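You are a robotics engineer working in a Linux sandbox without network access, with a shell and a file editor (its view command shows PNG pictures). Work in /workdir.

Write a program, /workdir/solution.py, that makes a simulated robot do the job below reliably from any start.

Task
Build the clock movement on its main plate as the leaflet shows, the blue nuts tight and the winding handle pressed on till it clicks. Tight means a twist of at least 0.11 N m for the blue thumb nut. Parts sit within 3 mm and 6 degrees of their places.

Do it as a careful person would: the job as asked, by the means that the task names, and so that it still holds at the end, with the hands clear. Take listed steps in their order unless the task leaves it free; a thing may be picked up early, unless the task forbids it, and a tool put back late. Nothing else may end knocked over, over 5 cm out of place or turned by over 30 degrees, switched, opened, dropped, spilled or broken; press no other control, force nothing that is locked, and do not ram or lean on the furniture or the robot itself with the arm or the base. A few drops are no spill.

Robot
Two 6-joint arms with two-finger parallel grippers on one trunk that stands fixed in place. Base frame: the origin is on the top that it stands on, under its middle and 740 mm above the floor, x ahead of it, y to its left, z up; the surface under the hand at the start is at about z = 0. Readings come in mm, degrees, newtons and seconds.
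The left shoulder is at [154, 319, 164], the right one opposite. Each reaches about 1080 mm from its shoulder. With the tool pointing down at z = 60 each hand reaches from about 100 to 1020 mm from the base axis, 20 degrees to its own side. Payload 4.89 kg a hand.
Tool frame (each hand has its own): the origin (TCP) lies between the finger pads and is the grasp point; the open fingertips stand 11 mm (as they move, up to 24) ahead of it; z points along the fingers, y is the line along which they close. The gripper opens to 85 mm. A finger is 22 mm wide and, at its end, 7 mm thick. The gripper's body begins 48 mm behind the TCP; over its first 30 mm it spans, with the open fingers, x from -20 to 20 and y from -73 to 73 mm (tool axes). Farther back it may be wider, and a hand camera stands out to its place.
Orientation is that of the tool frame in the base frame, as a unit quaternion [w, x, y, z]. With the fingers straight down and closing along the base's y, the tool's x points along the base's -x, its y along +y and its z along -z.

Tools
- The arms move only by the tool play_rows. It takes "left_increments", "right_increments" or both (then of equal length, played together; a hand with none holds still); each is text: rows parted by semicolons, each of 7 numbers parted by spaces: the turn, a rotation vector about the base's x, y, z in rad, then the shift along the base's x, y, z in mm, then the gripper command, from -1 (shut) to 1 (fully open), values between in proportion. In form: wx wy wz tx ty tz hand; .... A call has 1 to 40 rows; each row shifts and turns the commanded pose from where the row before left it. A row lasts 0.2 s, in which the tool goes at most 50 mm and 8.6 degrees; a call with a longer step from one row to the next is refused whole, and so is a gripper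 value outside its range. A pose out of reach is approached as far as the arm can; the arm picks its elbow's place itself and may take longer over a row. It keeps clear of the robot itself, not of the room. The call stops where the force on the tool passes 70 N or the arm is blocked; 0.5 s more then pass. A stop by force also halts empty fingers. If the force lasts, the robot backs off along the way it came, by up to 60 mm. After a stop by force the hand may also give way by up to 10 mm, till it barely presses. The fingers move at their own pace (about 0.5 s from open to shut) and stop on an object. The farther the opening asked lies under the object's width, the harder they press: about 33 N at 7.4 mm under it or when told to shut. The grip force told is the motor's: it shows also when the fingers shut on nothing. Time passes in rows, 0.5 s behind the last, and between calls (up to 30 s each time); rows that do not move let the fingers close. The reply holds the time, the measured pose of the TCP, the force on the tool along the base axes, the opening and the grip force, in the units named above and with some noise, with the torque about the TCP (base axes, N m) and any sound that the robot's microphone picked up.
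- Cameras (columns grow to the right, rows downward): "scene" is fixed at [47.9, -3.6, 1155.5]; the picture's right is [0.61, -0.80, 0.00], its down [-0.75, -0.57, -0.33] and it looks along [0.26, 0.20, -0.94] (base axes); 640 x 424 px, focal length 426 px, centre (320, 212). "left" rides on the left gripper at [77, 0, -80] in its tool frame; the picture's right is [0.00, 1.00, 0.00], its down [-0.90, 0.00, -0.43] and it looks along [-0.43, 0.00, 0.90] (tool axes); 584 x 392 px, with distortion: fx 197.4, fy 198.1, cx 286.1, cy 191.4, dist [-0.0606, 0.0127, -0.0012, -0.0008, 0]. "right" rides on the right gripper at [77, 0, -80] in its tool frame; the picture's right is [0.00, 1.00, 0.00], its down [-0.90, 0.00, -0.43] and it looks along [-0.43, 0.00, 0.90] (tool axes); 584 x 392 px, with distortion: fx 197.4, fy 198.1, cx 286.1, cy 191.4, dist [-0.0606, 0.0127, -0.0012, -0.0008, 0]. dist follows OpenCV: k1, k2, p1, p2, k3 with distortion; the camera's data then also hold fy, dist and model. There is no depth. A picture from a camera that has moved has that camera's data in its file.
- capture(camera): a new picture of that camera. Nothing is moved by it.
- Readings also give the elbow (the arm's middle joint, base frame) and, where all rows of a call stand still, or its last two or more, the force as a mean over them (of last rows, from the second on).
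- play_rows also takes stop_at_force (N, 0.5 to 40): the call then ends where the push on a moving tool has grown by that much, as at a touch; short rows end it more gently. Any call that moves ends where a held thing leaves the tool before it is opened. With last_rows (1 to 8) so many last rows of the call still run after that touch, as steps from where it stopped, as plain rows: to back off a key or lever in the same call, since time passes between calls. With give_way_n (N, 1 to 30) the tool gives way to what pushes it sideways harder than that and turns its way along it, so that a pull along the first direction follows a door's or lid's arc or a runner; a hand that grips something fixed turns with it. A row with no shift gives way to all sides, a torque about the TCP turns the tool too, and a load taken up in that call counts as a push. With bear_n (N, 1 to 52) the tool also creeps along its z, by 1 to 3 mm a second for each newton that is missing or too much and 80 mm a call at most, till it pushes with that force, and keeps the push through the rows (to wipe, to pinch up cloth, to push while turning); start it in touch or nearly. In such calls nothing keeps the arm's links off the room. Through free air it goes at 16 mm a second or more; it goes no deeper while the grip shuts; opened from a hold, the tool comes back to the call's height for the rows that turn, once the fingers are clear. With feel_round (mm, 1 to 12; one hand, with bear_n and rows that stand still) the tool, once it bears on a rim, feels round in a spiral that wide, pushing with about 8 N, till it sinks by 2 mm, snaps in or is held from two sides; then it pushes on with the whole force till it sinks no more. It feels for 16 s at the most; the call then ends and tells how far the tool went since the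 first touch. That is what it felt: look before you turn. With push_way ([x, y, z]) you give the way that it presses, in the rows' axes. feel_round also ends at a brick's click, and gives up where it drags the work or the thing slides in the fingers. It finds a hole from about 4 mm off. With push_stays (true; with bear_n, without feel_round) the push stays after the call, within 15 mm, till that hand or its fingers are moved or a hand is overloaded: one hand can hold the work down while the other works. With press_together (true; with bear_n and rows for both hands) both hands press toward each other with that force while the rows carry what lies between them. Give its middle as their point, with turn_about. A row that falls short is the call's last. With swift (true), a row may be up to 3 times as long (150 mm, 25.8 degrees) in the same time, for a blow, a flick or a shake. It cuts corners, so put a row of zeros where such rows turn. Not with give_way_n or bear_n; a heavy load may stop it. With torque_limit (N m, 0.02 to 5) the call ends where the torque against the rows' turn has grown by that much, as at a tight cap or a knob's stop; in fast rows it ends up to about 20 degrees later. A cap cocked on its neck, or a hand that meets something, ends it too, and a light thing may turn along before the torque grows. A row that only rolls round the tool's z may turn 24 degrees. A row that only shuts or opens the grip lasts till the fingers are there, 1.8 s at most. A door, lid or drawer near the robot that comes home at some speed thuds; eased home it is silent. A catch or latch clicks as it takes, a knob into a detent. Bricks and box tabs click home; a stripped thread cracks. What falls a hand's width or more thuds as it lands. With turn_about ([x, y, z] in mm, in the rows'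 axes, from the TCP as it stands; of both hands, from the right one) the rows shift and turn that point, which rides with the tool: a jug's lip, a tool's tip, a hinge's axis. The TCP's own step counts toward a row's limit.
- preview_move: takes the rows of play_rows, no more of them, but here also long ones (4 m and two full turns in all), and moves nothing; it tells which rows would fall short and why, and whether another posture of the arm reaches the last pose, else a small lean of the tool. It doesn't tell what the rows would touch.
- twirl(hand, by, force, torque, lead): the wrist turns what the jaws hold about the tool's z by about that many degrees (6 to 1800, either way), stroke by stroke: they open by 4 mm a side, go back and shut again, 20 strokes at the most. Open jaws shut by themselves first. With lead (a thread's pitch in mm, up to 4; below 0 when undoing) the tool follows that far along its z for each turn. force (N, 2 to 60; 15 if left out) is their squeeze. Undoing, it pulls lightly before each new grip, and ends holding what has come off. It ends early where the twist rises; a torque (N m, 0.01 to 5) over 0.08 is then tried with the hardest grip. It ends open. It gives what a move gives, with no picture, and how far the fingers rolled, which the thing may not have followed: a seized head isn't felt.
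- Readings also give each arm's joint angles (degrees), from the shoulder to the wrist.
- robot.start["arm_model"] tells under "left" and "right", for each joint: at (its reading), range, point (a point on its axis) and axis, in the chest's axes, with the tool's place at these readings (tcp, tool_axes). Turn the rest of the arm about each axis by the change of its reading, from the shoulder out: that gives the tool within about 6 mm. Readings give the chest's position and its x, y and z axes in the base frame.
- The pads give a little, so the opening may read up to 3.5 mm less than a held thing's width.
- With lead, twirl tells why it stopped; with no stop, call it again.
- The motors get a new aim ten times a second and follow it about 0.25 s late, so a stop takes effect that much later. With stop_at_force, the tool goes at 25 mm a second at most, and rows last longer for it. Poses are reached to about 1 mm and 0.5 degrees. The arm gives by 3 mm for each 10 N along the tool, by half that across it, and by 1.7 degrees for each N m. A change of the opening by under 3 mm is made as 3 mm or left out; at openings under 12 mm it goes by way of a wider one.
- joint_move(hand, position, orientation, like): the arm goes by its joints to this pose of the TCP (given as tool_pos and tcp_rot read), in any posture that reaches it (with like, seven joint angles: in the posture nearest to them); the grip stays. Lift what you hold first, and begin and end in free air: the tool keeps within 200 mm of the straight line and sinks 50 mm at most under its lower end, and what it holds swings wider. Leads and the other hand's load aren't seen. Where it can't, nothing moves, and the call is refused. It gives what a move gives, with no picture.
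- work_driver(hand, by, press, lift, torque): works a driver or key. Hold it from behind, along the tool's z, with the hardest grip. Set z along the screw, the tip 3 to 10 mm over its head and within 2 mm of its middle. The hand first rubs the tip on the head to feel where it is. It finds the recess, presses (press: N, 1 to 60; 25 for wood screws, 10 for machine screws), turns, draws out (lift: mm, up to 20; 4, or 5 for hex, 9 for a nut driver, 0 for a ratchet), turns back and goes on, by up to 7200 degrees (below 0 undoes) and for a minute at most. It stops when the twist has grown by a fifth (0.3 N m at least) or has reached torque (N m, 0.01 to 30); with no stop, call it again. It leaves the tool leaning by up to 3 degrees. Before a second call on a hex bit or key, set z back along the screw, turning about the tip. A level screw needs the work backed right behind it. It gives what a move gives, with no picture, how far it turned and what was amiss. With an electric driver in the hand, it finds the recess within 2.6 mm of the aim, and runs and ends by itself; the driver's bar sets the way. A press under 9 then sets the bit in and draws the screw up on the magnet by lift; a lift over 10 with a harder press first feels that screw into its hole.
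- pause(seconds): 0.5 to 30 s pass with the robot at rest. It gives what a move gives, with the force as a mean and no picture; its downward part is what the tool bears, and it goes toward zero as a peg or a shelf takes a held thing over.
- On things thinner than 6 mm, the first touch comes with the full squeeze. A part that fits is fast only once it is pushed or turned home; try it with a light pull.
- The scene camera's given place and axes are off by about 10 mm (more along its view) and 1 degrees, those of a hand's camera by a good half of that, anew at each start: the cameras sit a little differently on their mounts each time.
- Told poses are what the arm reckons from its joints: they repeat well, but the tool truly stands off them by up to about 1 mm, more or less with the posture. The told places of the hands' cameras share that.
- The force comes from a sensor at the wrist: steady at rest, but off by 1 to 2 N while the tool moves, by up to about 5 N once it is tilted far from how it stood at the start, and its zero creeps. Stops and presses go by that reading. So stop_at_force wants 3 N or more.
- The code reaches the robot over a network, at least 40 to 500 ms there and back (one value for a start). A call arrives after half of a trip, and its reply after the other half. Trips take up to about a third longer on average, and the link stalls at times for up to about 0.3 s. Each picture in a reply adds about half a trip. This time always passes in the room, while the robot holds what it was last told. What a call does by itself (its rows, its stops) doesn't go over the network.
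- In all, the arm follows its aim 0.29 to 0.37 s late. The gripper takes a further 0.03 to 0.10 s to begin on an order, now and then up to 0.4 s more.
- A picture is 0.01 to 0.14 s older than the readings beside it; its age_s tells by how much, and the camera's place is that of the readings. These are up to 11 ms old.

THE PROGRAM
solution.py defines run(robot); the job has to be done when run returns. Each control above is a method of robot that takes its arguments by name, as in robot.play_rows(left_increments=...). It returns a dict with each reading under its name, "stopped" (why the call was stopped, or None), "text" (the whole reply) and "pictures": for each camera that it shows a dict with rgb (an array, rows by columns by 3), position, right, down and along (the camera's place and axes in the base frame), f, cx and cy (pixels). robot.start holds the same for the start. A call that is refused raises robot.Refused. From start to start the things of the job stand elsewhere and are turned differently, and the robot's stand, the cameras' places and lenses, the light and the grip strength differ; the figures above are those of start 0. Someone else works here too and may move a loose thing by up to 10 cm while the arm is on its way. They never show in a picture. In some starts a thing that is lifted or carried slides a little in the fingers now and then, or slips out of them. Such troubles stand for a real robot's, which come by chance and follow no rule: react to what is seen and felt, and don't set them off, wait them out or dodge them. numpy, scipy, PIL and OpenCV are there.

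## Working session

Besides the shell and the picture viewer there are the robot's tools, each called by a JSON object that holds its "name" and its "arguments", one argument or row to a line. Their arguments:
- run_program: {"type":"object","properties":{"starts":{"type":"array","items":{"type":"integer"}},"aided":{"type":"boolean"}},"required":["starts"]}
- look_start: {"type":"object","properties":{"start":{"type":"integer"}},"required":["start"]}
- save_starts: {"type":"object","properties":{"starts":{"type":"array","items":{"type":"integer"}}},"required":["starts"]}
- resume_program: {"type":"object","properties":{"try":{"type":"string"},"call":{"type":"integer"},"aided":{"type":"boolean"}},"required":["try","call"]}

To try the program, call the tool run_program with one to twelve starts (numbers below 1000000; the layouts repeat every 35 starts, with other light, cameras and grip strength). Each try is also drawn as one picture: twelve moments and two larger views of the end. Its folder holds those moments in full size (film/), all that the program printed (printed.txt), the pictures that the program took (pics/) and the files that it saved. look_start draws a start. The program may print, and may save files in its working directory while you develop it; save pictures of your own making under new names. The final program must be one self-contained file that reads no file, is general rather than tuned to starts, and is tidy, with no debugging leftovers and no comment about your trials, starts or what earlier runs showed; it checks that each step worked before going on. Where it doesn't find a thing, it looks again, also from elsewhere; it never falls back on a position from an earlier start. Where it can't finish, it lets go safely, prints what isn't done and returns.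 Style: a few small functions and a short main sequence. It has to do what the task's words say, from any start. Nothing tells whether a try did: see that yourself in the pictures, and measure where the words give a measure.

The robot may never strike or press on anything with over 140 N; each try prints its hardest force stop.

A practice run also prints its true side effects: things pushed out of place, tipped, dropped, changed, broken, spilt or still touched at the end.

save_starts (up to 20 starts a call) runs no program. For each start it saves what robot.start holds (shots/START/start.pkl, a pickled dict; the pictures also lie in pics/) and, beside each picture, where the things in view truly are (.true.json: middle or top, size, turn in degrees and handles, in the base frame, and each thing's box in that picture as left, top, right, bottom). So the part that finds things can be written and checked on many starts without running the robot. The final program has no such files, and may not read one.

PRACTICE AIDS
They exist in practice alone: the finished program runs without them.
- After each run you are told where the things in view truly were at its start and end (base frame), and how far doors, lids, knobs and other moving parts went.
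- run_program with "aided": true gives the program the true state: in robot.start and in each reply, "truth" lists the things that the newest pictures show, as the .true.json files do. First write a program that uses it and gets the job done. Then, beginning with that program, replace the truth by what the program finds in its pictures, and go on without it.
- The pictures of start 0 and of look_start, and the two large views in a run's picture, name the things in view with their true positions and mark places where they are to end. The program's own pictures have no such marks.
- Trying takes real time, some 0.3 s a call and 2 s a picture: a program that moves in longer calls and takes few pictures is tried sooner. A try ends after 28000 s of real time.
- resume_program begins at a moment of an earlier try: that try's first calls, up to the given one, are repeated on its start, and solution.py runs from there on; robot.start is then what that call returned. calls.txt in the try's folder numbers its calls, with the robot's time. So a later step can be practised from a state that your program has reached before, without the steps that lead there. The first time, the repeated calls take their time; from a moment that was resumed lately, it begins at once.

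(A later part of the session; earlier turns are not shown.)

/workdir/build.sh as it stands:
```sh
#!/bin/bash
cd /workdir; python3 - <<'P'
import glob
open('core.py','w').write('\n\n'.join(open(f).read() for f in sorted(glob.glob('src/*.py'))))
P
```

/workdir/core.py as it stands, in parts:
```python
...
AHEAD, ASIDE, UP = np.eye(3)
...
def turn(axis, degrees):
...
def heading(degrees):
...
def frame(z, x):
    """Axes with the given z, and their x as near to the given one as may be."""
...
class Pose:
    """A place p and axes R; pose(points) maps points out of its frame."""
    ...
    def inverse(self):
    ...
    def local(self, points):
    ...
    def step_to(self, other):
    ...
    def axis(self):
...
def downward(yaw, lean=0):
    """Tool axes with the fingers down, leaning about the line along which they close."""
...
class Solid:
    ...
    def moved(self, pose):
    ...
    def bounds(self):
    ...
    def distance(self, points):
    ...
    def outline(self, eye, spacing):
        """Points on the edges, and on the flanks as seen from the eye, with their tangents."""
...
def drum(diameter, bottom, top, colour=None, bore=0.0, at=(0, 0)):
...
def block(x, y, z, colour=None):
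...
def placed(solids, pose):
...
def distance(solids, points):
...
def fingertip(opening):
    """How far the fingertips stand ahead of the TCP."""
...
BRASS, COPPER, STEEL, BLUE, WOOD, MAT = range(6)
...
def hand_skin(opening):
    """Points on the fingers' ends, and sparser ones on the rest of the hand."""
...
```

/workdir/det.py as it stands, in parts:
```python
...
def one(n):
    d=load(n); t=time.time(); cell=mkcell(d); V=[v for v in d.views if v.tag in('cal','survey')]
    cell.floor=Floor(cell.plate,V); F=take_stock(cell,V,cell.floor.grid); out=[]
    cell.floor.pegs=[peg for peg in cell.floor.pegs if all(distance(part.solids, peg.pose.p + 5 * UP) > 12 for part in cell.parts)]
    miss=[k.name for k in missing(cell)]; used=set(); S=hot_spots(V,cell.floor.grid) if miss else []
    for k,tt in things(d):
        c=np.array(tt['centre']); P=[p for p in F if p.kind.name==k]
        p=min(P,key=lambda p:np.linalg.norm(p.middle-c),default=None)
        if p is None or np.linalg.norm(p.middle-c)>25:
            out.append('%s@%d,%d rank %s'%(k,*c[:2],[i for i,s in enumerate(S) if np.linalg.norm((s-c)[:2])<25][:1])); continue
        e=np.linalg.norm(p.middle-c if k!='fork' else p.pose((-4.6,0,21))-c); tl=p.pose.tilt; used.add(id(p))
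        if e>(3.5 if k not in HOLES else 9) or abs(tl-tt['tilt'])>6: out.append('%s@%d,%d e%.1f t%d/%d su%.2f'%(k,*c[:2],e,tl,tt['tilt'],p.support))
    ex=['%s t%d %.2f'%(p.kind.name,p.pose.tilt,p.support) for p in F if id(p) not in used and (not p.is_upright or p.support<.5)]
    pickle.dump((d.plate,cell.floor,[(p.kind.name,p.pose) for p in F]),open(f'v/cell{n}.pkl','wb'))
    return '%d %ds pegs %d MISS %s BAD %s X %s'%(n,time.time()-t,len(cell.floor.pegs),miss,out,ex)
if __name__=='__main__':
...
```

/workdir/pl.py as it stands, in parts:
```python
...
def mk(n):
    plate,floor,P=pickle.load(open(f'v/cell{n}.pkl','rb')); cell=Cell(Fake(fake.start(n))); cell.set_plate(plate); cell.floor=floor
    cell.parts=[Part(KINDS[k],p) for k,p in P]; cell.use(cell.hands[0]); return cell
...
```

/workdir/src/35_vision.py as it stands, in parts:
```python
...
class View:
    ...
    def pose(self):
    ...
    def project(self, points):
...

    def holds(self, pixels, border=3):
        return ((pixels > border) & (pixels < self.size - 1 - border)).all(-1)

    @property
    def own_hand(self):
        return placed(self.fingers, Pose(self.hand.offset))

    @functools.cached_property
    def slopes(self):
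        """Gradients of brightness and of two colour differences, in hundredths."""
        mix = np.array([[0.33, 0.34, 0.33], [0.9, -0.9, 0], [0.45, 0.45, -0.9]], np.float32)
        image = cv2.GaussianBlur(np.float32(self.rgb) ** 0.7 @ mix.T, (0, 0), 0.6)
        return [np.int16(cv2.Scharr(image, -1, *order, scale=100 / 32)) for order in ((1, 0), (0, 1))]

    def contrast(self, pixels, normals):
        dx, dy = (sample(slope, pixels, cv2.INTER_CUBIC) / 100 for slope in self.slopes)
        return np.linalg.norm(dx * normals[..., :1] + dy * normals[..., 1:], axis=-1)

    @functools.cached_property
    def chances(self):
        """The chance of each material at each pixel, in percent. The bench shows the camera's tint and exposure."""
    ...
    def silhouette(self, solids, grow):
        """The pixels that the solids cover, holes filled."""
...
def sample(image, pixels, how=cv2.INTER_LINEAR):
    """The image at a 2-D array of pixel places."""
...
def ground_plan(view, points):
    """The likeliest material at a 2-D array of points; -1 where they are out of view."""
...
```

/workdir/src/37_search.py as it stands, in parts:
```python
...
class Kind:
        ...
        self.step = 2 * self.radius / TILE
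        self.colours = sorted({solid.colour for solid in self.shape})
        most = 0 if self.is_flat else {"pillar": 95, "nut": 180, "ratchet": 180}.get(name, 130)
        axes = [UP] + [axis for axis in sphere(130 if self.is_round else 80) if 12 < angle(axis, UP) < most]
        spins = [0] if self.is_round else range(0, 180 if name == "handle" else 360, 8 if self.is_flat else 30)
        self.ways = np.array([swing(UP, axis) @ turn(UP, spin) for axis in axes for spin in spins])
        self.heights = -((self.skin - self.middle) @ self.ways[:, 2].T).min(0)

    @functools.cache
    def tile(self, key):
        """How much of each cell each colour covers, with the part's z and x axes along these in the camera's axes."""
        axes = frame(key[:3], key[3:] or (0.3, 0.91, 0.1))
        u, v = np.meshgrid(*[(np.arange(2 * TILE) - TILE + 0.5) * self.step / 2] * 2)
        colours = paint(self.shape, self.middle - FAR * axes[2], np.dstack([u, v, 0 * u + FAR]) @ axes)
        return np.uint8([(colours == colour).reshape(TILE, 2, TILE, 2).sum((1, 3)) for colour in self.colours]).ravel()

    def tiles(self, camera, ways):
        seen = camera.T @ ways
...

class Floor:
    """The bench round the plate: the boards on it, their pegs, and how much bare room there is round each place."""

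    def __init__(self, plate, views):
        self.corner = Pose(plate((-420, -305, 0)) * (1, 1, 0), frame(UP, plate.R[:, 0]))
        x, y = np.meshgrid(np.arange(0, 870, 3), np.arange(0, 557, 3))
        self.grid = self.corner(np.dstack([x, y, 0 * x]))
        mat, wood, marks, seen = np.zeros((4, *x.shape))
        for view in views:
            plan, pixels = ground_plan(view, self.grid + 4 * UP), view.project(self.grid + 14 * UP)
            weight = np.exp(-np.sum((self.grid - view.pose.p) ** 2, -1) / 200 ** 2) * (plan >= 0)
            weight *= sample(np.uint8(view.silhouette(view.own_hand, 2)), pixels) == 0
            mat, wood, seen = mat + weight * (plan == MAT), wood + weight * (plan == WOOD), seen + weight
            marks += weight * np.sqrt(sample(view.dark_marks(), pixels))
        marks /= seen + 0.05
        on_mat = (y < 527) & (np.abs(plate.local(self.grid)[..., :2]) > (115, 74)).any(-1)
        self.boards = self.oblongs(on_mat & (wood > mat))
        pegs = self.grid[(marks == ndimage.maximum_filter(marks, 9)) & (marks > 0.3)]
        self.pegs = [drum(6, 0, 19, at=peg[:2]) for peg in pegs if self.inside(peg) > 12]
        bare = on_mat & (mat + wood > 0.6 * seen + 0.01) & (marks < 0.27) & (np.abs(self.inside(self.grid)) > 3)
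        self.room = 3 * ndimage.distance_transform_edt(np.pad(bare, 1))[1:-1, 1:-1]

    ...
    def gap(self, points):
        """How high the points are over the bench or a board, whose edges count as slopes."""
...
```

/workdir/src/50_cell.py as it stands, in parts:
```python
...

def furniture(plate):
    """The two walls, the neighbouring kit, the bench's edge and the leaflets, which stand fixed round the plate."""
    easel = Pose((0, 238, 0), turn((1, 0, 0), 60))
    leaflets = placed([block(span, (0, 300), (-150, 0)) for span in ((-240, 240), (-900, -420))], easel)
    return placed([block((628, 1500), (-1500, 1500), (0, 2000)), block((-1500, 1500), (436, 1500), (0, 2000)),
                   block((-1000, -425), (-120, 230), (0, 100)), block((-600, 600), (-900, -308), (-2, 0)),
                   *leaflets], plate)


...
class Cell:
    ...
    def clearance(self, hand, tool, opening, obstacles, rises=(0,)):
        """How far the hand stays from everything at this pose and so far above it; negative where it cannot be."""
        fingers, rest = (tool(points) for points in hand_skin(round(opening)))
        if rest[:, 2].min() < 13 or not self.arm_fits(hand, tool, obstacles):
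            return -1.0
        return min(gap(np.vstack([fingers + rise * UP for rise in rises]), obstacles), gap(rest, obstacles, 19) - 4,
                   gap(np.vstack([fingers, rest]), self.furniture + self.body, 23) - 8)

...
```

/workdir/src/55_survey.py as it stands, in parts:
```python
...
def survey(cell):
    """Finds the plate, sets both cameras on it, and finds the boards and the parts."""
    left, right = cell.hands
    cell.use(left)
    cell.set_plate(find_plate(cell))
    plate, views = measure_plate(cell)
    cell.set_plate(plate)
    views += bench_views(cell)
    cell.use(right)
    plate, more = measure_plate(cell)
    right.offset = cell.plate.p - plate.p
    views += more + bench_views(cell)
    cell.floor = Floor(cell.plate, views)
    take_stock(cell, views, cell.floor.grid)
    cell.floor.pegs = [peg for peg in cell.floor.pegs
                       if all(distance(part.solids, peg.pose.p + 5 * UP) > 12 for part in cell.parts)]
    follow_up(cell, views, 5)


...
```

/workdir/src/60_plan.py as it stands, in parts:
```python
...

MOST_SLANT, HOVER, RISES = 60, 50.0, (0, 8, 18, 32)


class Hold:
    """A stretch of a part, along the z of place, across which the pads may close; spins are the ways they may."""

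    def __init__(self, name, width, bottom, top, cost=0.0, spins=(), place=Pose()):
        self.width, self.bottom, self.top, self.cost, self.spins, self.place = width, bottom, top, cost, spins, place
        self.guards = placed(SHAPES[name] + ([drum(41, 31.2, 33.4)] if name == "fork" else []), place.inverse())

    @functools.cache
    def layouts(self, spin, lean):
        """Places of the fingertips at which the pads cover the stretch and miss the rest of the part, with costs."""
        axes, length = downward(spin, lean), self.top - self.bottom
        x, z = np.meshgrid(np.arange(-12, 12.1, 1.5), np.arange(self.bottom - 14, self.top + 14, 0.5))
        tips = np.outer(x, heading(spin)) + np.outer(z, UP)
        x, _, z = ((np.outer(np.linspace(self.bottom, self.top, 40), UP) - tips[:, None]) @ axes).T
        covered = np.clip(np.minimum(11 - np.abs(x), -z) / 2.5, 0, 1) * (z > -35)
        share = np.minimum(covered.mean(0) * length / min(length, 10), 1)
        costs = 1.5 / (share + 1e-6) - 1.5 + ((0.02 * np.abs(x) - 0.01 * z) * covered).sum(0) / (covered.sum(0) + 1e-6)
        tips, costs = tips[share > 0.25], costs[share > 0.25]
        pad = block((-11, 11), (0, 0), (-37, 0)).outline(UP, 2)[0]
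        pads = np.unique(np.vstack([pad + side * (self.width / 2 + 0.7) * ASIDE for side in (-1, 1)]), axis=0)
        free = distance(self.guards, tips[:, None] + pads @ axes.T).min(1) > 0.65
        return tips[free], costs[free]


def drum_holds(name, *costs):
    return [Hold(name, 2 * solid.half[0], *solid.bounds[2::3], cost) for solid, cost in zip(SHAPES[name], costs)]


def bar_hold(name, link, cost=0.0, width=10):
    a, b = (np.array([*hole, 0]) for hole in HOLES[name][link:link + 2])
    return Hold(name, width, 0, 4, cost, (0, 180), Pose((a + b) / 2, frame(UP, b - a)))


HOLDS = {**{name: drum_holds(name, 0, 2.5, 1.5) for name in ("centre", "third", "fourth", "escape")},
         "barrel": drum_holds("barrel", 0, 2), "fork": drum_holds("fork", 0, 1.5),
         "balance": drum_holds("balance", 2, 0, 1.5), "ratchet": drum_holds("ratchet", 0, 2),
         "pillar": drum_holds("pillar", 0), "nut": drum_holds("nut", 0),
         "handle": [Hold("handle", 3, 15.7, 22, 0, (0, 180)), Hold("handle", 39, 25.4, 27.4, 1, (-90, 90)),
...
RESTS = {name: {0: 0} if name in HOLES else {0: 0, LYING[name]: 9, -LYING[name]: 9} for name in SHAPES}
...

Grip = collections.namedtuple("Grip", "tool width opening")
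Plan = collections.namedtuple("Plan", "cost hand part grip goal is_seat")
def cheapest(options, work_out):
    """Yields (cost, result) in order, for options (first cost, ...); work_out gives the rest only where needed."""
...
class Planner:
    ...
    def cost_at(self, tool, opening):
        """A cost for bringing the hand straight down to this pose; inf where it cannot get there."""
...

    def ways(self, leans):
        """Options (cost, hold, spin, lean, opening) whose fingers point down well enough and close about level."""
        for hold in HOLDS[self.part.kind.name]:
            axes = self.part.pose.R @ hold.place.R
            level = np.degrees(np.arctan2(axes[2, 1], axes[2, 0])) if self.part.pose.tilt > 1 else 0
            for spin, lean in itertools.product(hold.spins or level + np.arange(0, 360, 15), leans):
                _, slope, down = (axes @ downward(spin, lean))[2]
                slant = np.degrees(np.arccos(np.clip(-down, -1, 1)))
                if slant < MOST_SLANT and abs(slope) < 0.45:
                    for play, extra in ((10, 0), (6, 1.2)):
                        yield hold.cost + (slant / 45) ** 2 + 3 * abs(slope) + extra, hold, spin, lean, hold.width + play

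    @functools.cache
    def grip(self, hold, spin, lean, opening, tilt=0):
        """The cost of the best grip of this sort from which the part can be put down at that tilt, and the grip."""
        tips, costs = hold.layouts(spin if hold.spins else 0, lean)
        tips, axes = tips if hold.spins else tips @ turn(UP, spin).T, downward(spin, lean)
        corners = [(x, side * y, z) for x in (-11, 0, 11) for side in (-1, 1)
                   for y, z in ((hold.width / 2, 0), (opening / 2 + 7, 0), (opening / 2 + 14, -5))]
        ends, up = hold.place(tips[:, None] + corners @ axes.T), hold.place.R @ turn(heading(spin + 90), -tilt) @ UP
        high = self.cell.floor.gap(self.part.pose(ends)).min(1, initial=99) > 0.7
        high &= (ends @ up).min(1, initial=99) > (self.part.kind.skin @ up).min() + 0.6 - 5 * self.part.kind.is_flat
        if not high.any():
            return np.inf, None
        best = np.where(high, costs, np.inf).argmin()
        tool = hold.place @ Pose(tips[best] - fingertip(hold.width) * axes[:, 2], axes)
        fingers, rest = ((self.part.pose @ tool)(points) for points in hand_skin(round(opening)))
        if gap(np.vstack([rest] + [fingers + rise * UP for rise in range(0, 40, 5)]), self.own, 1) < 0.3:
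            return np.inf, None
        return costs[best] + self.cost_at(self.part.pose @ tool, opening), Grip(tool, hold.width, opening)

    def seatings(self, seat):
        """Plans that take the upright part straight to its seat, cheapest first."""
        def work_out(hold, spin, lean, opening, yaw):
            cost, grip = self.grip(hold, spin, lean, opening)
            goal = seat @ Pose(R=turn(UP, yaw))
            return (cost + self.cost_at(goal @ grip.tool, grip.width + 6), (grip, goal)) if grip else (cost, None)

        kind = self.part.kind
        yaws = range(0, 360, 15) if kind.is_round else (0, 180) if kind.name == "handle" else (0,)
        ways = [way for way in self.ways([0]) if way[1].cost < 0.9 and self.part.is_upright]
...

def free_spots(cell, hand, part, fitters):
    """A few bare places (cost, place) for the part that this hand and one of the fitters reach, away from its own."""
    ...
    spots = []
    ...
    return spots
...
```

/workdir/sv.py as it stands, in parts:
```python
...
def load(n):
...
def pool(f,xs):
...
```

View /workdir/v/m.png

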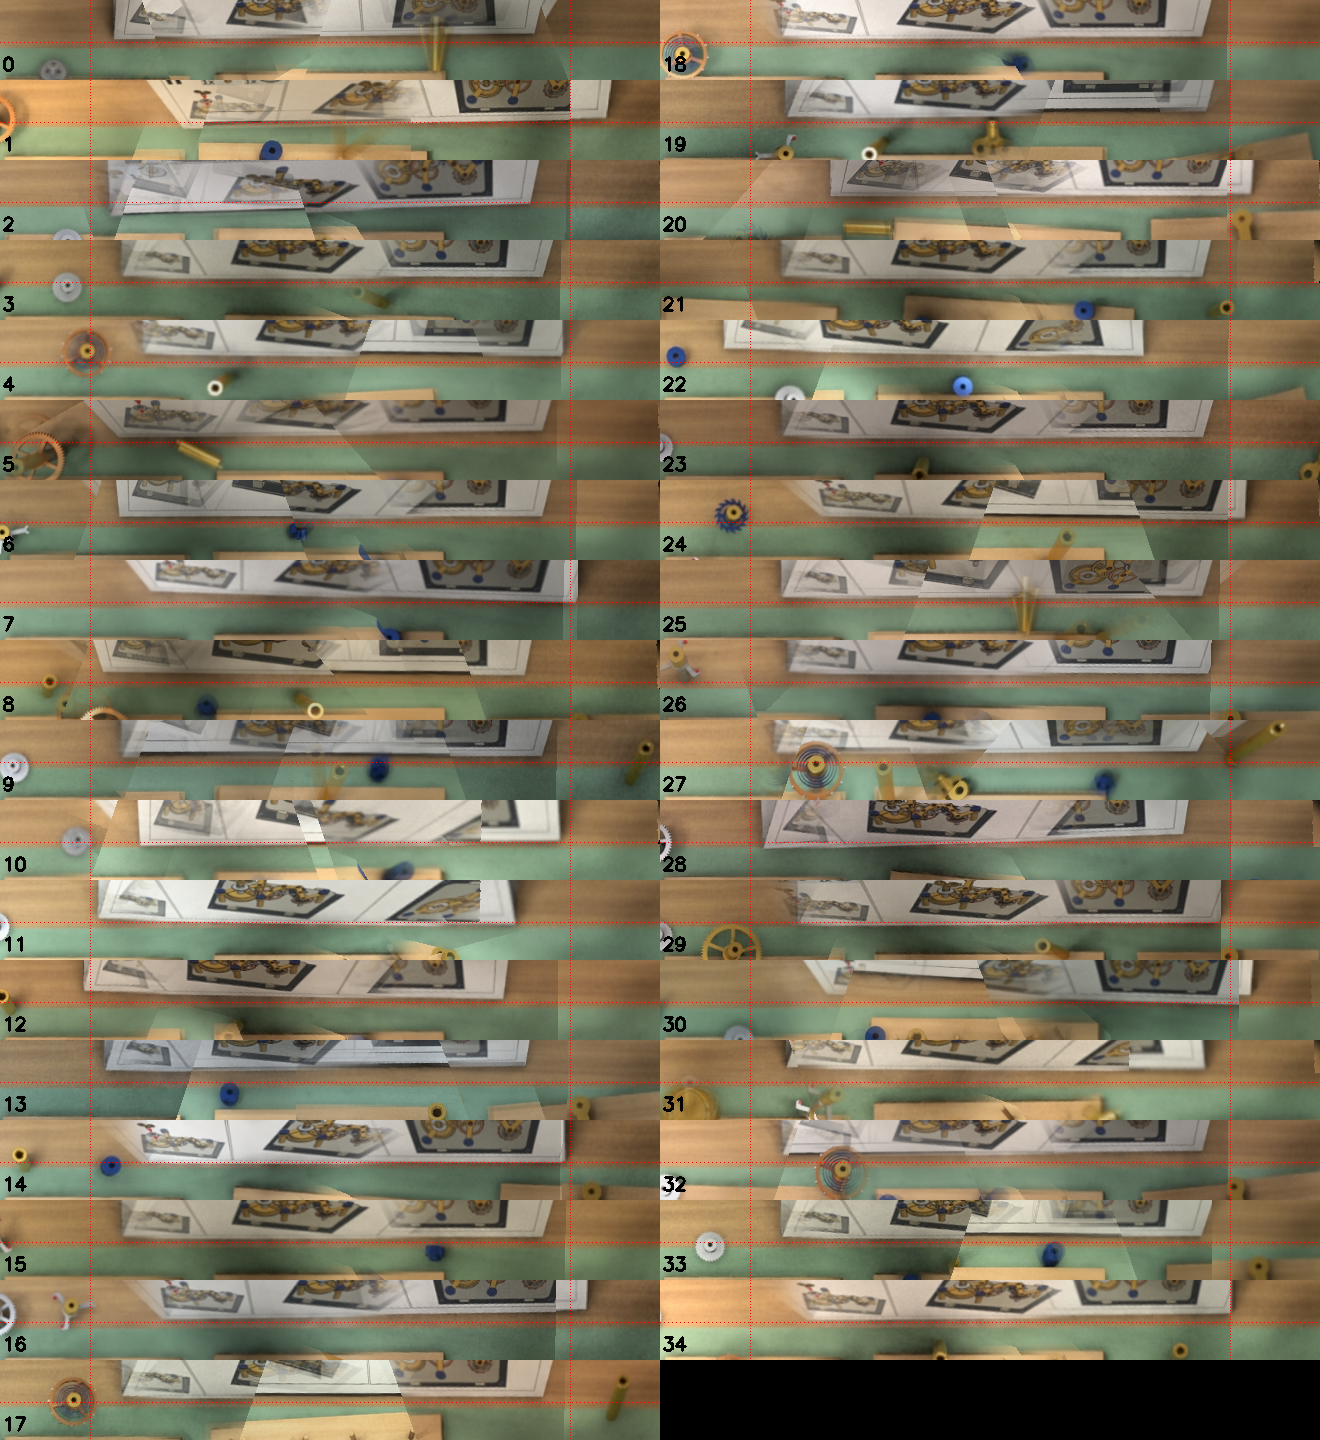

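```bash
cd /workdir; export OMP_NUM_THREADS=1 OPENBLAS_NUM_THREADS=1; python3 - <<'E'
def sub(f,a,b):
    s=open(f).read(); assert s.count(a)==1,(f,a,s.count(a)); open(f,'w').write(s.replace(a,b))
def between(f,a,b,new):
    s=open(f).read(); i=s.index(a); j=s.index(b,i); open(f,'w').write(s[:i]+new+s[j:])
f='src/37_search.py'
s=open(f).read()
i=s.index('class Floor:')
s=s[:i]+'''def spot_leaflet(plate, views):
    """The pose of the leaflet's foot, where the bench beyond the plate gives way to grey."""
    x, y = np.meshgrid(np.arange(-360, 361, 4), np.arange(205, 281, 1.5))
    found = []
    for yaw in np.arange(-4, 4.1, 0.5):
        ground = plate @ Pose(R=turn(UP, yaw))
        points = ground(np.dstack([x, y, 0 * x]))
        plans = np.array([ground_plan(view, points) for view in views])
        weights = np.array([nearness(view, points, 120) for view in views])
        grey = (weights * (plans == STEEL)).sum(0) / (weights.sum(0) + 1e-9)
        merit = cv2.filter2D(grey, -1, np.outer(np.repeat((-1.0, 1.0), 5), np.ones(105)))
        best = np.unravel_index(merit.argmax(), merit.shape)
        found.append((merit[best], ground @ Pose((x[best], y[best] - 1, 0))))
    return max(found, key=lambda item: item[0])[1]


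'''+s[i:]
open(f,'w').write(s)
sub(f,'''            weight = np.exp(-np.sum((self.grid - view.pose.p) ** 2, -1) / 200 ** 2) * (plan >= 0)
            weight *= sample(np.uint8(view.silhouette(view.own_hand, 2)), pixels) == 0
''','''            weight = nearness(view, self.grid + 4 * UP, 200)
''')
sub(f,'def spot_leaflet(','''def nearness(view, points, reach):
    """A weight for a 2-D array of points that fades with distance, and is nil where the view does not show them."""
    pixels = view.project(points)
    shown = view.holds(pixels) & (sample(view.finger_mask, pixels) == 0)
    return shown * np.exp(-np.sum((points - view.pose.p) ** 2, -1) / reach ** 2)


def spot_leaflet(''')
sub('src/35_vision.py','''    @functools.cached_property
    def slopes(self):''','''    @functools.cached_property
    def finger_mask(self):
        return np.uint8(self.silhouette(self.own_hand, 3))

    @functools.cached_property
    def slopes(self):''')
f='src/50_cell.py'
between(f,'def furniture(plate)','@functools.cache\ndef hand_skin','''def easel(foot, half_width):
    return block((-half_width, half_width), (0, 300), (-150, 0)).moved(foot @ Pose(R=turn(AHEAD, 60)))


def furniture(plate):
    """The two walls, the neighbouring kit, the bench's edge, and the room within which the two leaflets stand."""
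    return placed([block((628, 1500), (-1500, 1500), (0, 2000)), block((-1500, 1500), (436, 1500), (0, 2000)),
                   block((-1000, -425), (-120, 230), (0, 100)), block((-600, 600), (-900, -308), (-2, 0)),
                   easel(Pose((-660, 238, 0)), 240), easel(Pose((0, 235, 0)), 250)], plate)


''')
sub(f,'''        return min(gap(np.vstack([fingers + rise * UP for rise in rises]), obstacles), gap(rest, obstacles, 19) - 4,
                   gap(np.vstack([fingers, rest]), self.furniture + self.body, 23) - 8)''',
'''        fixed = self.furniture + self.body
        return min(gap(np.vstack([fingers + rise * UP for rise in rises]), obstacles), gap(rest, obstacles, 19) - 4,
                   gap(fingers, fixed, 17) - 2, gap(rest, fixed, 22) - 7)''')
sub('src/55_survey.py','''    cell.floor = Floor(cell.plate, views)
''','''    cell.floor = Floor(cell.plate, views)
    cell.furniture[-1] = easel(spot_leaflet(cell.plate, views), 215)
''')
sub('det.py',"cell.floor=Floor(cell.plate,V);","cell.floor=Floor(cell.plate,V); lf=cell.floor.leaflet=spot_leaflet(cell.plate,V); cell.furniture[-1]=easel(lf,215);")
sub('det.py',"return '%d %ds pegs","return str(cell.plate.local(lf.p).round())+'%.1f '%np.degrees(cell.plate.step_to(lf)[5])+'%d %ds pegs")
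sub('pl.py',"cell.floor=floor","cell.floor=floor; cell.furniture[-1]=easel(floor.leaflet,215)")
E
./build.sh; (python3 det.py > v/det.txt 2>&1 &) ; sleep 100; cat v/det.txt
```

```text
[ -6. 243.  -0.]0.5 0 46s pegs 11 MISS [] BAD [] X []
[196. 231.  -0.]0.0 1 52s pegs 20 MISS [] BAD [] X ['handle t102 0.59']
[-10. 228.  -0.]1.5 2 33s pegs 12 MISS [] BAD [] X ['handle t101 0.60']
[  6. 237.  -0.]2.5 3 32s pegs 12 MISS [] BAD [] X ['handle t102 0.57']
```

```bash
cd /workdir; export OMP_NUM_THREADS=1 OPENBLAS_NUM_THREADS=1; pkill -f det.py; cat > ed.py <<'E'
def sub(f,a,b):
    f='/workdir/'+f; s=open(f).read(); assert s.count(a)==1,(f,a,s.count(a)); open(f,'w').write(s.replace(a,b))
def between(f,a,b,new):
    f='/workdir/'+f; s=open(f).read(); i=s.index(a); j=s.index(b,i) if b else len(s); open(f,'w').write(s[:i]+new+s[j:])
E
python3 - <<'E'
from ed import *
between('src/37_search.py','def spot_leaflet','class Floor','''def spot_leaflet(plate, views):
    """The pose of the leaflet's foot, where the bench beyond the plate gives way to paper, which is bluer."""
    x, y = np.meshgrid(np.arange(-360, 361, 4), np.arange(205, 281, 1.5))
    found = []
    for yaw in np.arange(-4, 4.1, 0.5):
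        ground = plate @ Pose(R=turn(UP, yaw))
        points = ground(np.dstack([x, y, 0 * x]))
        total, seen = 0, 1e-9
        for view in views:
            colours, weight = sample(view.rgb, view.project(points)) + 4.0, nearness(view, points, 120)
            total, seen = total + weight * np.minimum(colours[..., 2] / colours[..., 1], 1), seen + weight
        merit = cv2.filter2D(total / seen, -1, np.outer(np.repeat((-1.0, 1.0), 4), np.ones(105)))
        best = np.unravel_index(merit.argmax(), merit.shape)
        found.append((merit[best], ground @ Pose((x[best], y[best] - 1, 0))))
    return max(found, key=lambda item: item[0])[1]


''')
E
./build.sh; cat > t1.py <<'E'
from sv import *
import time
def one(n):
    d=load(n); x,y=np.meshgrid(np.arange(-330,330,1.),np.arange(280,200,-1.)); G=d.plate(np.dstack([x,y,0*x]))
    tot=np.zeros((*x.shape,3)); W=np.zeros(x.shape); V=[v for v in d.views if v.tag in('cal','survey')]
    t=time.time(); lf=spot_leaflet(d.plate,V); 
    if n==0: print(time.time()-t)
    for v in V:
        px=v.project(G); w=nearness(v,G,70)
        tot+=w[...,None]*sample(v.rgb,px); W+=w
    im=np.uint8(tot/(W[...,None]+1e-30))[...,::-1].copy()
    for q in d.plate.local(lf([(u,0,0) for u in range(-210,211,10)]+[(s*210,u,0) for s in(-1,1) for u in range(0,30,3)])): cv2.circle(im,(int(q[0]+330.5),int(280.5-q[1])),1,(0,0,255),-1)
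    cv2.putText(im,str(n),(2,70),0,.6,(0,0,0),2); return im
I=list(pool(one,range(35)))+[np.zeros((80,660,3),np.uint8)]
cv2.imwrite('v/m.png',np.hstack([np.vstack(I[:18]),np.vstack(I[18:])]))
E
python3 t1.py
```

```text
0.5100600719451904
```

View /workdir/v/m.png

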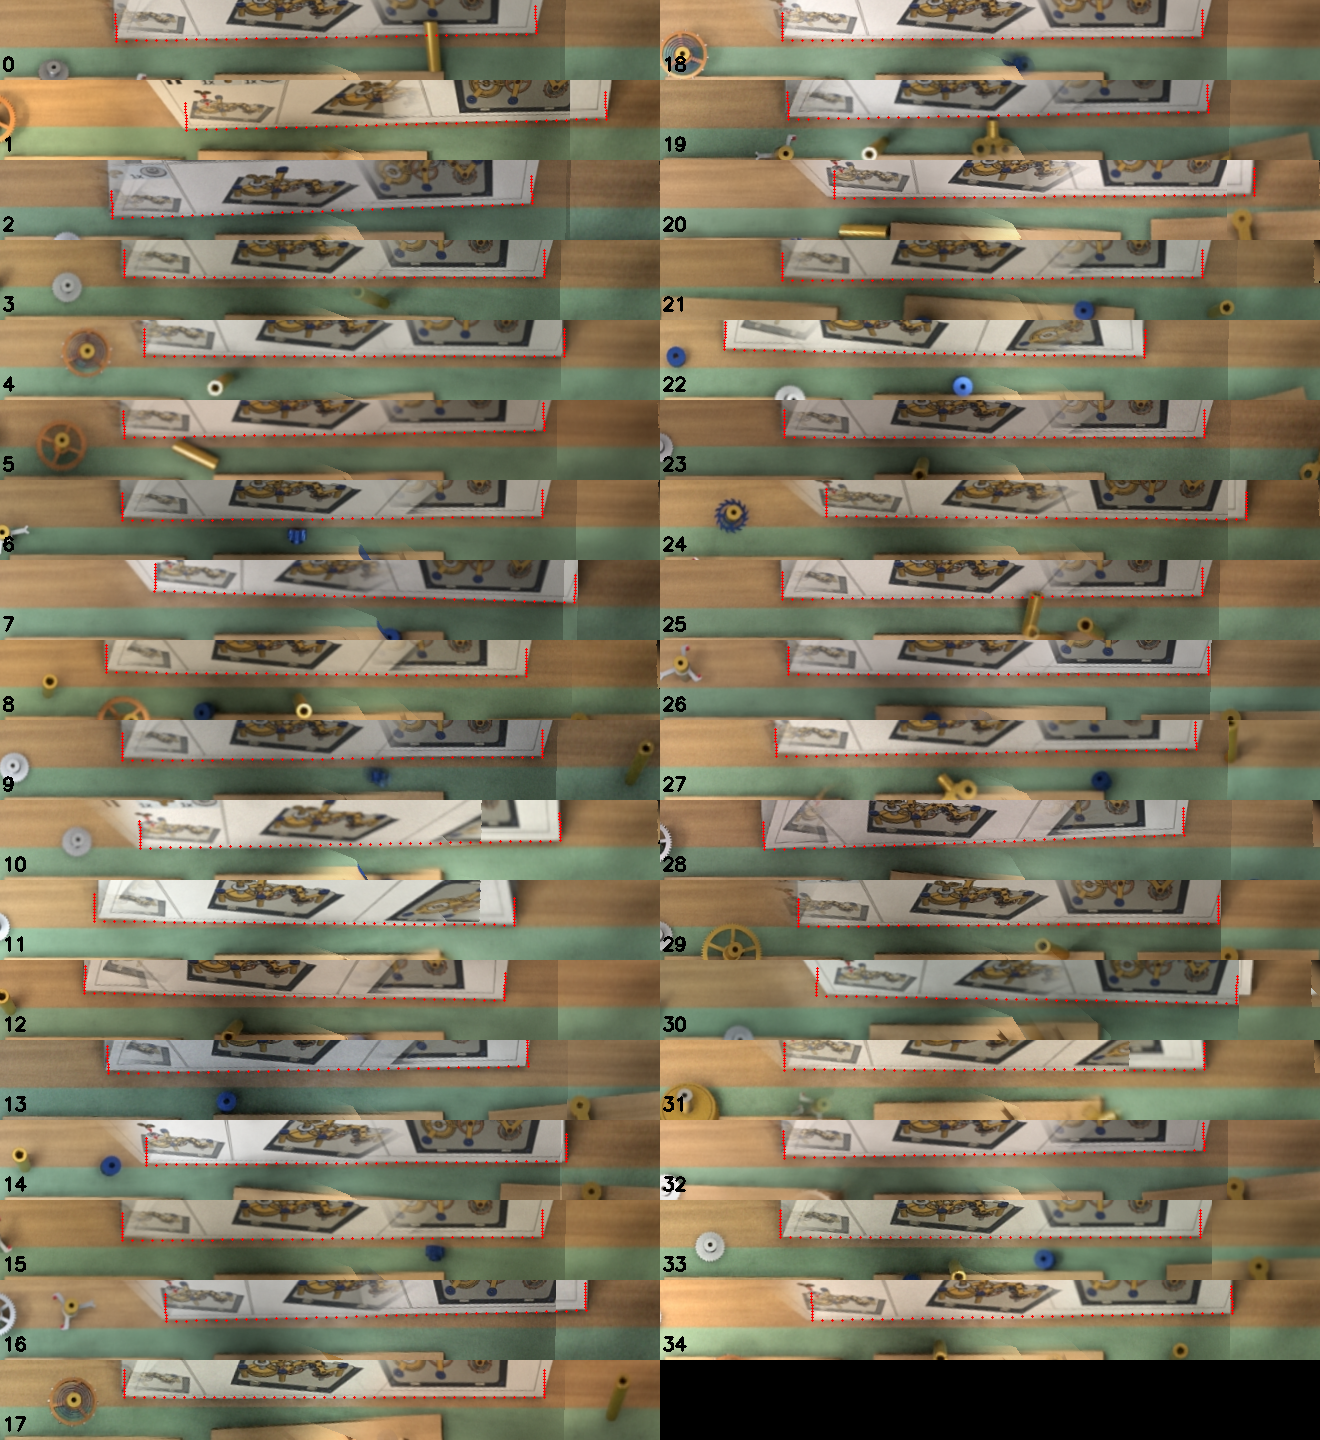

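```bash
cd /workdir; export OMP_NUM_THREADS=1 OPENBLAS_NUM_THREADS=1; (python3 det.py > v/det.txt 2>&1 &); sleep 3; python3 - <<'E'
from ed import *
f='src/60_plan.py'
between(f,'MOST_SLANT,','Grip = collections','''MOST_SLANT, HOVER, RISES = 60, 50.0, (0, 8, 18, 32)


class Hold:
    """A stretch of a part, along the z of place, across which the pads may close.

    Spins are the ways in which they may (any, if none is given); tilts are those at which the part may be put down.
    """

    def __init__(self, name, width, bottom, top, cost=0.0, tilts=(0,), spins=(), place=Pose()):
        self.width, self.bottom, self.top, self.cost = width, bottom, top, cost
        self.tilts, self.spins, self.place = tilts, spins, place
        self.guards = placed(SHAPES[name] + ([drum(41, 31.2, 33.4)] if name == "fork" else []), place.inverse())

    @functools.cache
    def layouts(self, spin, lean, side):
        """Places of the fingertips, with costs, at which that side of the pads covers the stretch and nothing else."""
        axes, length = downward(spin, lean), self.top - self.bottom
        x, z = np.meshgrid(np.arange(-12, 12.1, 1.5), np.arange(self.bottom - 14, self.top + 14, 0.5))
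        tips = np.outer(x, heading(spin)) + np.outer(z, UP)
        x, _, z = ((np.outer(np.linspace(self.bottom, self.top, 40), UP) - tips[:, None]) @ axes).T
        covered = np.clip(np.minimum(11 - np.abs(x), -z) / 2.5, 0, 1) * (z > -35) + 1e-9
        share = np.minimum(covered.mean(0) * length / min(length, 10), 1)
        x, z = (np.average(values, 0, covered) for values in (x, z))
        wanted = (share > 0.25) & (side * x > 6 if side else np.abs(x) < (6.5 if lean else 0.1))
        tips, costs = tips[wanted], (1.5 / share - 1.5 + 0.02 * np.abs(x) - 0.01 * z)[wanted]
        pad = block((-11, 11), (0, 0), (-37, 0)).outline(UP, 2)[0]
        pads = np.unique(np.vstack([pad + sign * (self.width / 2 + 0.7) * ASIDE for sign in (-1, 1)]), axis=0)
        free = distance(self.guards, tips[:, None] + pads @ axes.T).min(1) > 0.65
        return tips[free], costs[free]

    def up(self, spin, tilt):
        """The direction in the part that points up when it is put down at this tilt."""
        return self.place.R @ turn(heading(spin + 90), -tilt) @ UP


def drum_holds(name, *costs, tilts=(0, 72, -72)):
    return [Hold(name, 2 * solid.half[0], *solid.bounds[2::3], cost, tilts) for solid, cost in zip(SHAPES[name], costs)]


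def end_hold(name, width, half, middle, tilts=(0, 90, -90, 180, -180)):
    return Hold(name, width, -half, half, 2, tilts, (0, 180), Pose(middle, turn(AHEAD, 90)))


def bar_hold(name, link, cost=0.0):
    a, b = (np.array([*hole, 0]) for hole in HOLES[name][link:link + 2])
    return Hold(name, 10, 0, 4, cost, spins=(0, 180), place=Pose((a + b) / 2, frame(UP, b - a)))


HOLDS = {**{name: drum_holds(name, 0, 2.5, 1.5) for name in ("centre", "third", "fourth", "escape")},
         "barrel": drum_holds("barrel", 0, 2), "fork": drum_holds("fork", 0, 1.5),
         "balance": drum_holds("balance", 2, 0, 1.5), "ratchet": drum_holds("ratchet", 0, 2),
         "pillar": drum_holds("pillar", 0, tilts=(0, 90, -90, 180, -180)) + [end_hold("pillar", 44, 5, (0, 0, 22))],
         "nut": drum_holds("nut", 0, tilts=(0, 90, -90)) + [end_hold("nut", 13, 5, (0, 0, 6.5))],
         "handle": [Hold("handle", 3, 15.7, 22, spins=(0, 180)),
                    Hold("handle", 39, 25.4, 27.4, 1, (0, 98, -98), (-90, 90)),
                    Hold("handle", 10.3, 0, 15.7, 1, (0, 98, -98), (-90, 90)),
                    *[end_hold("handle", 17.4, 1.5, (x, 0, 26.4), (0, 180, -180)) for x in (-10.8, 10.8)]],
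         "barrel bridge": [bar_hold("barrel bridge", link, cost) for link, cost in ((1, 0), (0, 2), (2, 2))],
         "train bridge": [bar_hold("train bridge", 0), bar_hold("train bridge", 5, 0.5)]}

''')
between(f,'    def ways(self, leans)','def free_spots','''    def ways(self, leans):
        """Options (cost, hold, spin, lean, opening) whose fingers point down well enough and close about level."""
        for hold in HOLDS[self.part.kind.name]:
            axes = self.part.pose.R @ hold.place.R
            level = np.degrees(np.arctan2(axes[2, 1], axes[2, 0])) if self.part.pose.tilt > 1 else 0
            for spin, lean in itertools.product(hold.spins or level + np.arange(0, 360, 15), leans):
                _, slope, down = (axes @ downward(spin, lean))[2]
                slant = np.degrees(np.arccos(np.clip(-down, -1, 1)))
                if slant < MOST_SLANT and abs(slope) < 0.45:
                    for play, extra in ((10, 0), (5.5, 1.2)):
                        yield hold.cost + (slant / 45) ** 2 + 3 * abs(slope) + extra, hold, spin, lean, hold.width + play

    @functools.cache
    def grip(self, hold, spin, lean, opening, side=0, tilt=0):
        """The cost of the best grip of this sort from which the part can be put down at that tilt, and the grip."""
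        tips, costs = hold.layouts(spin if hold.spins else 0, lean, side)
        tips, axes = tips if hold.spins else tips @ turn(UP, spin).T, downward(spin, lean)
        corners = [(x, sign * y, z) for x in (-11, 0, 11) for sign in (-1, 1)
                   for y, z in ((hold.width / 2, 0), (opening / 2 + 7, 0), (opening / 2 + 14, -5))]
        ends, up = hold.place(tips[:, None] + corners @ axes.T), hold.up(spin, tilt)
        high = self.cell.floor.gap(self.part.pose(ends)).min(1, initial=99) > 0.7
        high &= (ends @ up).min(1, initial=99) > (self.part.kind.skin @ up).min() + 0.6 - 5 * self.part.kind.is_flat
        if not high.any():
            return np.inf, None
        best = np.where(high, costs, np.inf).argmin()
        tool = hold.place @ Pose(tips[best] - fingertip(hold.width) * axes[:, 2], axes)
        fingers, rest = ((self.part.pose @ tool)(points) for points in hand_skin(round(opening)))
        if gap(np.vstack([rest] + [fingers + rise * UP for rise in range(0, 40, 5)]), self.own, 1) < 0.3:
            return np.inf, None
        return costs[best] + self.cost_at(self.part.pose @ tool, opening), Grip(tool, hold.width, opening)

    def seatings(self, seat):
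        """Plans that take the upright part straight to its seat, cheapest first."""
        def work_out(hold, spin, lean, opening, yaw):
            cost, grip = self.grip(hold, spin, lean, opening)
            goal = seat @ Pose(R=turn(UP, yaw))
            return (cost + self.cost_at(goal @ grip.tool, grip.width + 6), (grip, goal)) if grip else (cost, None)

        kind = self.part.kind
        yaws = range(0, 360, 15) if kind.is_round else (0, 180) if kind.name == "handle" else (0,)
        ways = [way for way in self.ways([0]) if way[1].cost < 0.9 and self.part.is_upright]
        for cost, (grip, goal) in cheapest([(*way, yaw) for way in ways for yaw in yaws], work_out):
            yield Plan(cost, self.hand, self.part, grip, goal, True)

    def relays(self, spots):
        """Plans that put the part down on one of the spots, upright if that can be done; about cheapest first."""
        def work_out(hold, spin, lean, opening, side, tilt):
            cost, grip = self.grip(hold, spin, lean, opening, side, tilt)
            return cost, (grip, lean + tilt)

        options = [(cost + ((lean + tilt) / 45) ** 2 + 0.6 * abs(side) + 9 * (abs(hold.up(spin, tilt)[2]) < 0.99),
                    hold, spin, lean, opening, side, tilt)
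                   for cost, hold, spin, lean, opening in self.ways(range(-170, 181, 10))
                   for tilt in hold.tilts if abs(lean + tilt) < MOST_SLANT for side in (0, -1, 1)]
        for cost, (grip, lean) in itertools.islice(cheapest(options, work_out), 30):
            for extra, goal in itertools.islice(self.set_downs(grip, lean, spots), 3):
                yield Plan(cost + extra, self.hand, self.part, grip, goal, False)

    def set_downs(self, grip, lean, spots):
        """Poses of the part on the spots with the tool leaning so, each with its cost, cheapest first.

        A part is only laid down so that a leaning hand can stand it up from there.
        """
        def work_out(spot, yaw):
            axes = downward(yaw, lean) @ grip.tool.R.T
            bottom = (self.part.kind.skin @ axes[2]).min()
            goal = Pose(spot - (axes @ self.part.kind.middle) * (1, 1, 0) - bottom * UP, axes)
            cost = self.cost_at(goal @ grip.tool, grip.width + 12)
            if cost < np.inf and abs(goal.axis[2]) < 0.99:
                way = np.degrees(np.arctan2(goal.axis[1], goal.axis[0]))
                cost += self.cost_at(Pose(spot + 25 * UP + 22 * heading(way), downward(way, 54)), 45)
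            return cost, goal

        return cheapest([(cost, spot, yaw) for cost, spot in spots for yaw in range(0, 360, 30)], work_out)


''')
s=open('pd.py').read()
s=s.replace("for tilt,extra in RESTS[k].items():","for tilt,side in itertools.product(hold.tilts,(0,1,-1)):").replace("c,g=P.grip(hold,spin,lean,op,tilt)","c,g=P.grip(hold,spin,lean,op,side,tilt); extra=9*(abs(hold.up(spin,tilt)[2])<.99)").replace("'furn' if gap(np.vstack([f,r]),cell.furniture+cell.body,23)<8.6","'furnF' if gap(f,cell.furniture+cell.body,23)<2.6 else 'furnR' if gap(r,cell.furniture+cell.body,23)<7.6").replace("op,tilt,round","op,tilt,side,round")
open('pd.py','w').write(s)
E
sleep 560; cat v/det.txt | cut -c1-200
```

```text
[ -4. 243.  -0.]1.0 0 42s pegs 11 MISS [] BAD [] X []
[ 66. 236.  -0.]1.5 1 48s pegs 20 MISS [] BAD [] X ['handle t102 0.59']
[ -8. 229.  -0.]2.0 2 34s pegs 12 MISS [] BAD [] X ['handle t101 0.60']
[  4. 243.  -0.]0.0 3 32s pegs 12 MISS [] BAD [] X ['handle t102 0.57']
[ 24. 244.  -0.]0.0 4 56s pegs 13 MISS [] BAD [] X []
[  4. 246.  -0.]1.0 5 71s pegs 12 MISS [] BAD [] X ['nut t88 0.61', 'handle t103 0.47']
[  2. 242.   0.]0.5 6 42s pegs 12 MISS [] BAD [] X ['handle t101 0.58', 'nut t88 0.61']
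[ 34. 244.   0.]-1.5 7 47s pegs 9 MISS [] BAD [] X ['handle t100 0.63']
[-14. 246.   0.]-0.5 8 45s pegs 10 MISS [] BAD [] X []
[  2. 242.   0.]0.5 9 46s pegs 11 MISS [] BAD [] X ['handle t102 0.62', 'nut t90 0.61']
[ 20. 236.  -0.]1.0 10 40s pegs 10 MISS [] BAD [] X ['handle t98 0.53']
[-26. 237.  -0.]-0.5 11 35s pegs 9 MISS [] BAD [] X ['handle t80 0.58']
[-36. 244.  -0.]-1.0 12 41s pegs 11 MISS [] BAD [] X ['handle t101 0.62']
[-12. 250.   0.]1.0 13 38s pegs 10 MISS [] BAD [] X ['handle t102 0.56']
[ 26. 237.   0.]0.5 14 36s pegs 12 MISS [] BAD [] X []
[  2. 242.  -0.]0.5 15 41s pegs 11 MISS [] BAD [] X ['handle t82 0.56', 'nut t90 0.57']
[ 46. 244.  -0.]1.5 16 48s pegs 12 MISS [] BAD [] X ['handle t117 0.63']
[  4. 243.   0.]0.0 17 39s pegs 12 MISS [] BAD [] X ['handle t87 0.63']
[  2. 242.  -0.]0.5 18 41s pegs 11 MISS ['pillar'] BAD ['pillar@255,174 rank [0]'] X ['handle t108 0.56', 'nut t17 0.70']
[  8. 245.  -0.]1.0 19 46s pegs 9 MISS [] BAD [] X ['handle t83 0.64']
[ 54. 243.   0.]0.5 20 38s pegs 13 MISS [] BAD [] X ['handle t101 0.62']
[  2. 242.   0.]0.5 21 44s pegs 10 MISS [] BAD [] X ['handle t102 0.58']
[-56. 247.  -0.]-1.0 22 40s pegs 12 MISS [] BAD [] X ['handle t102 0.61']
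[  4. 243.  -0.]0.0 23 38s pegs 12 MISS [] BAD [] X ['handle t77 0.48']
[ 46. 243.   0.]-0.5 24 36s pegs 9 MISS [] BAD [] X ['handle t118 0.61']
```

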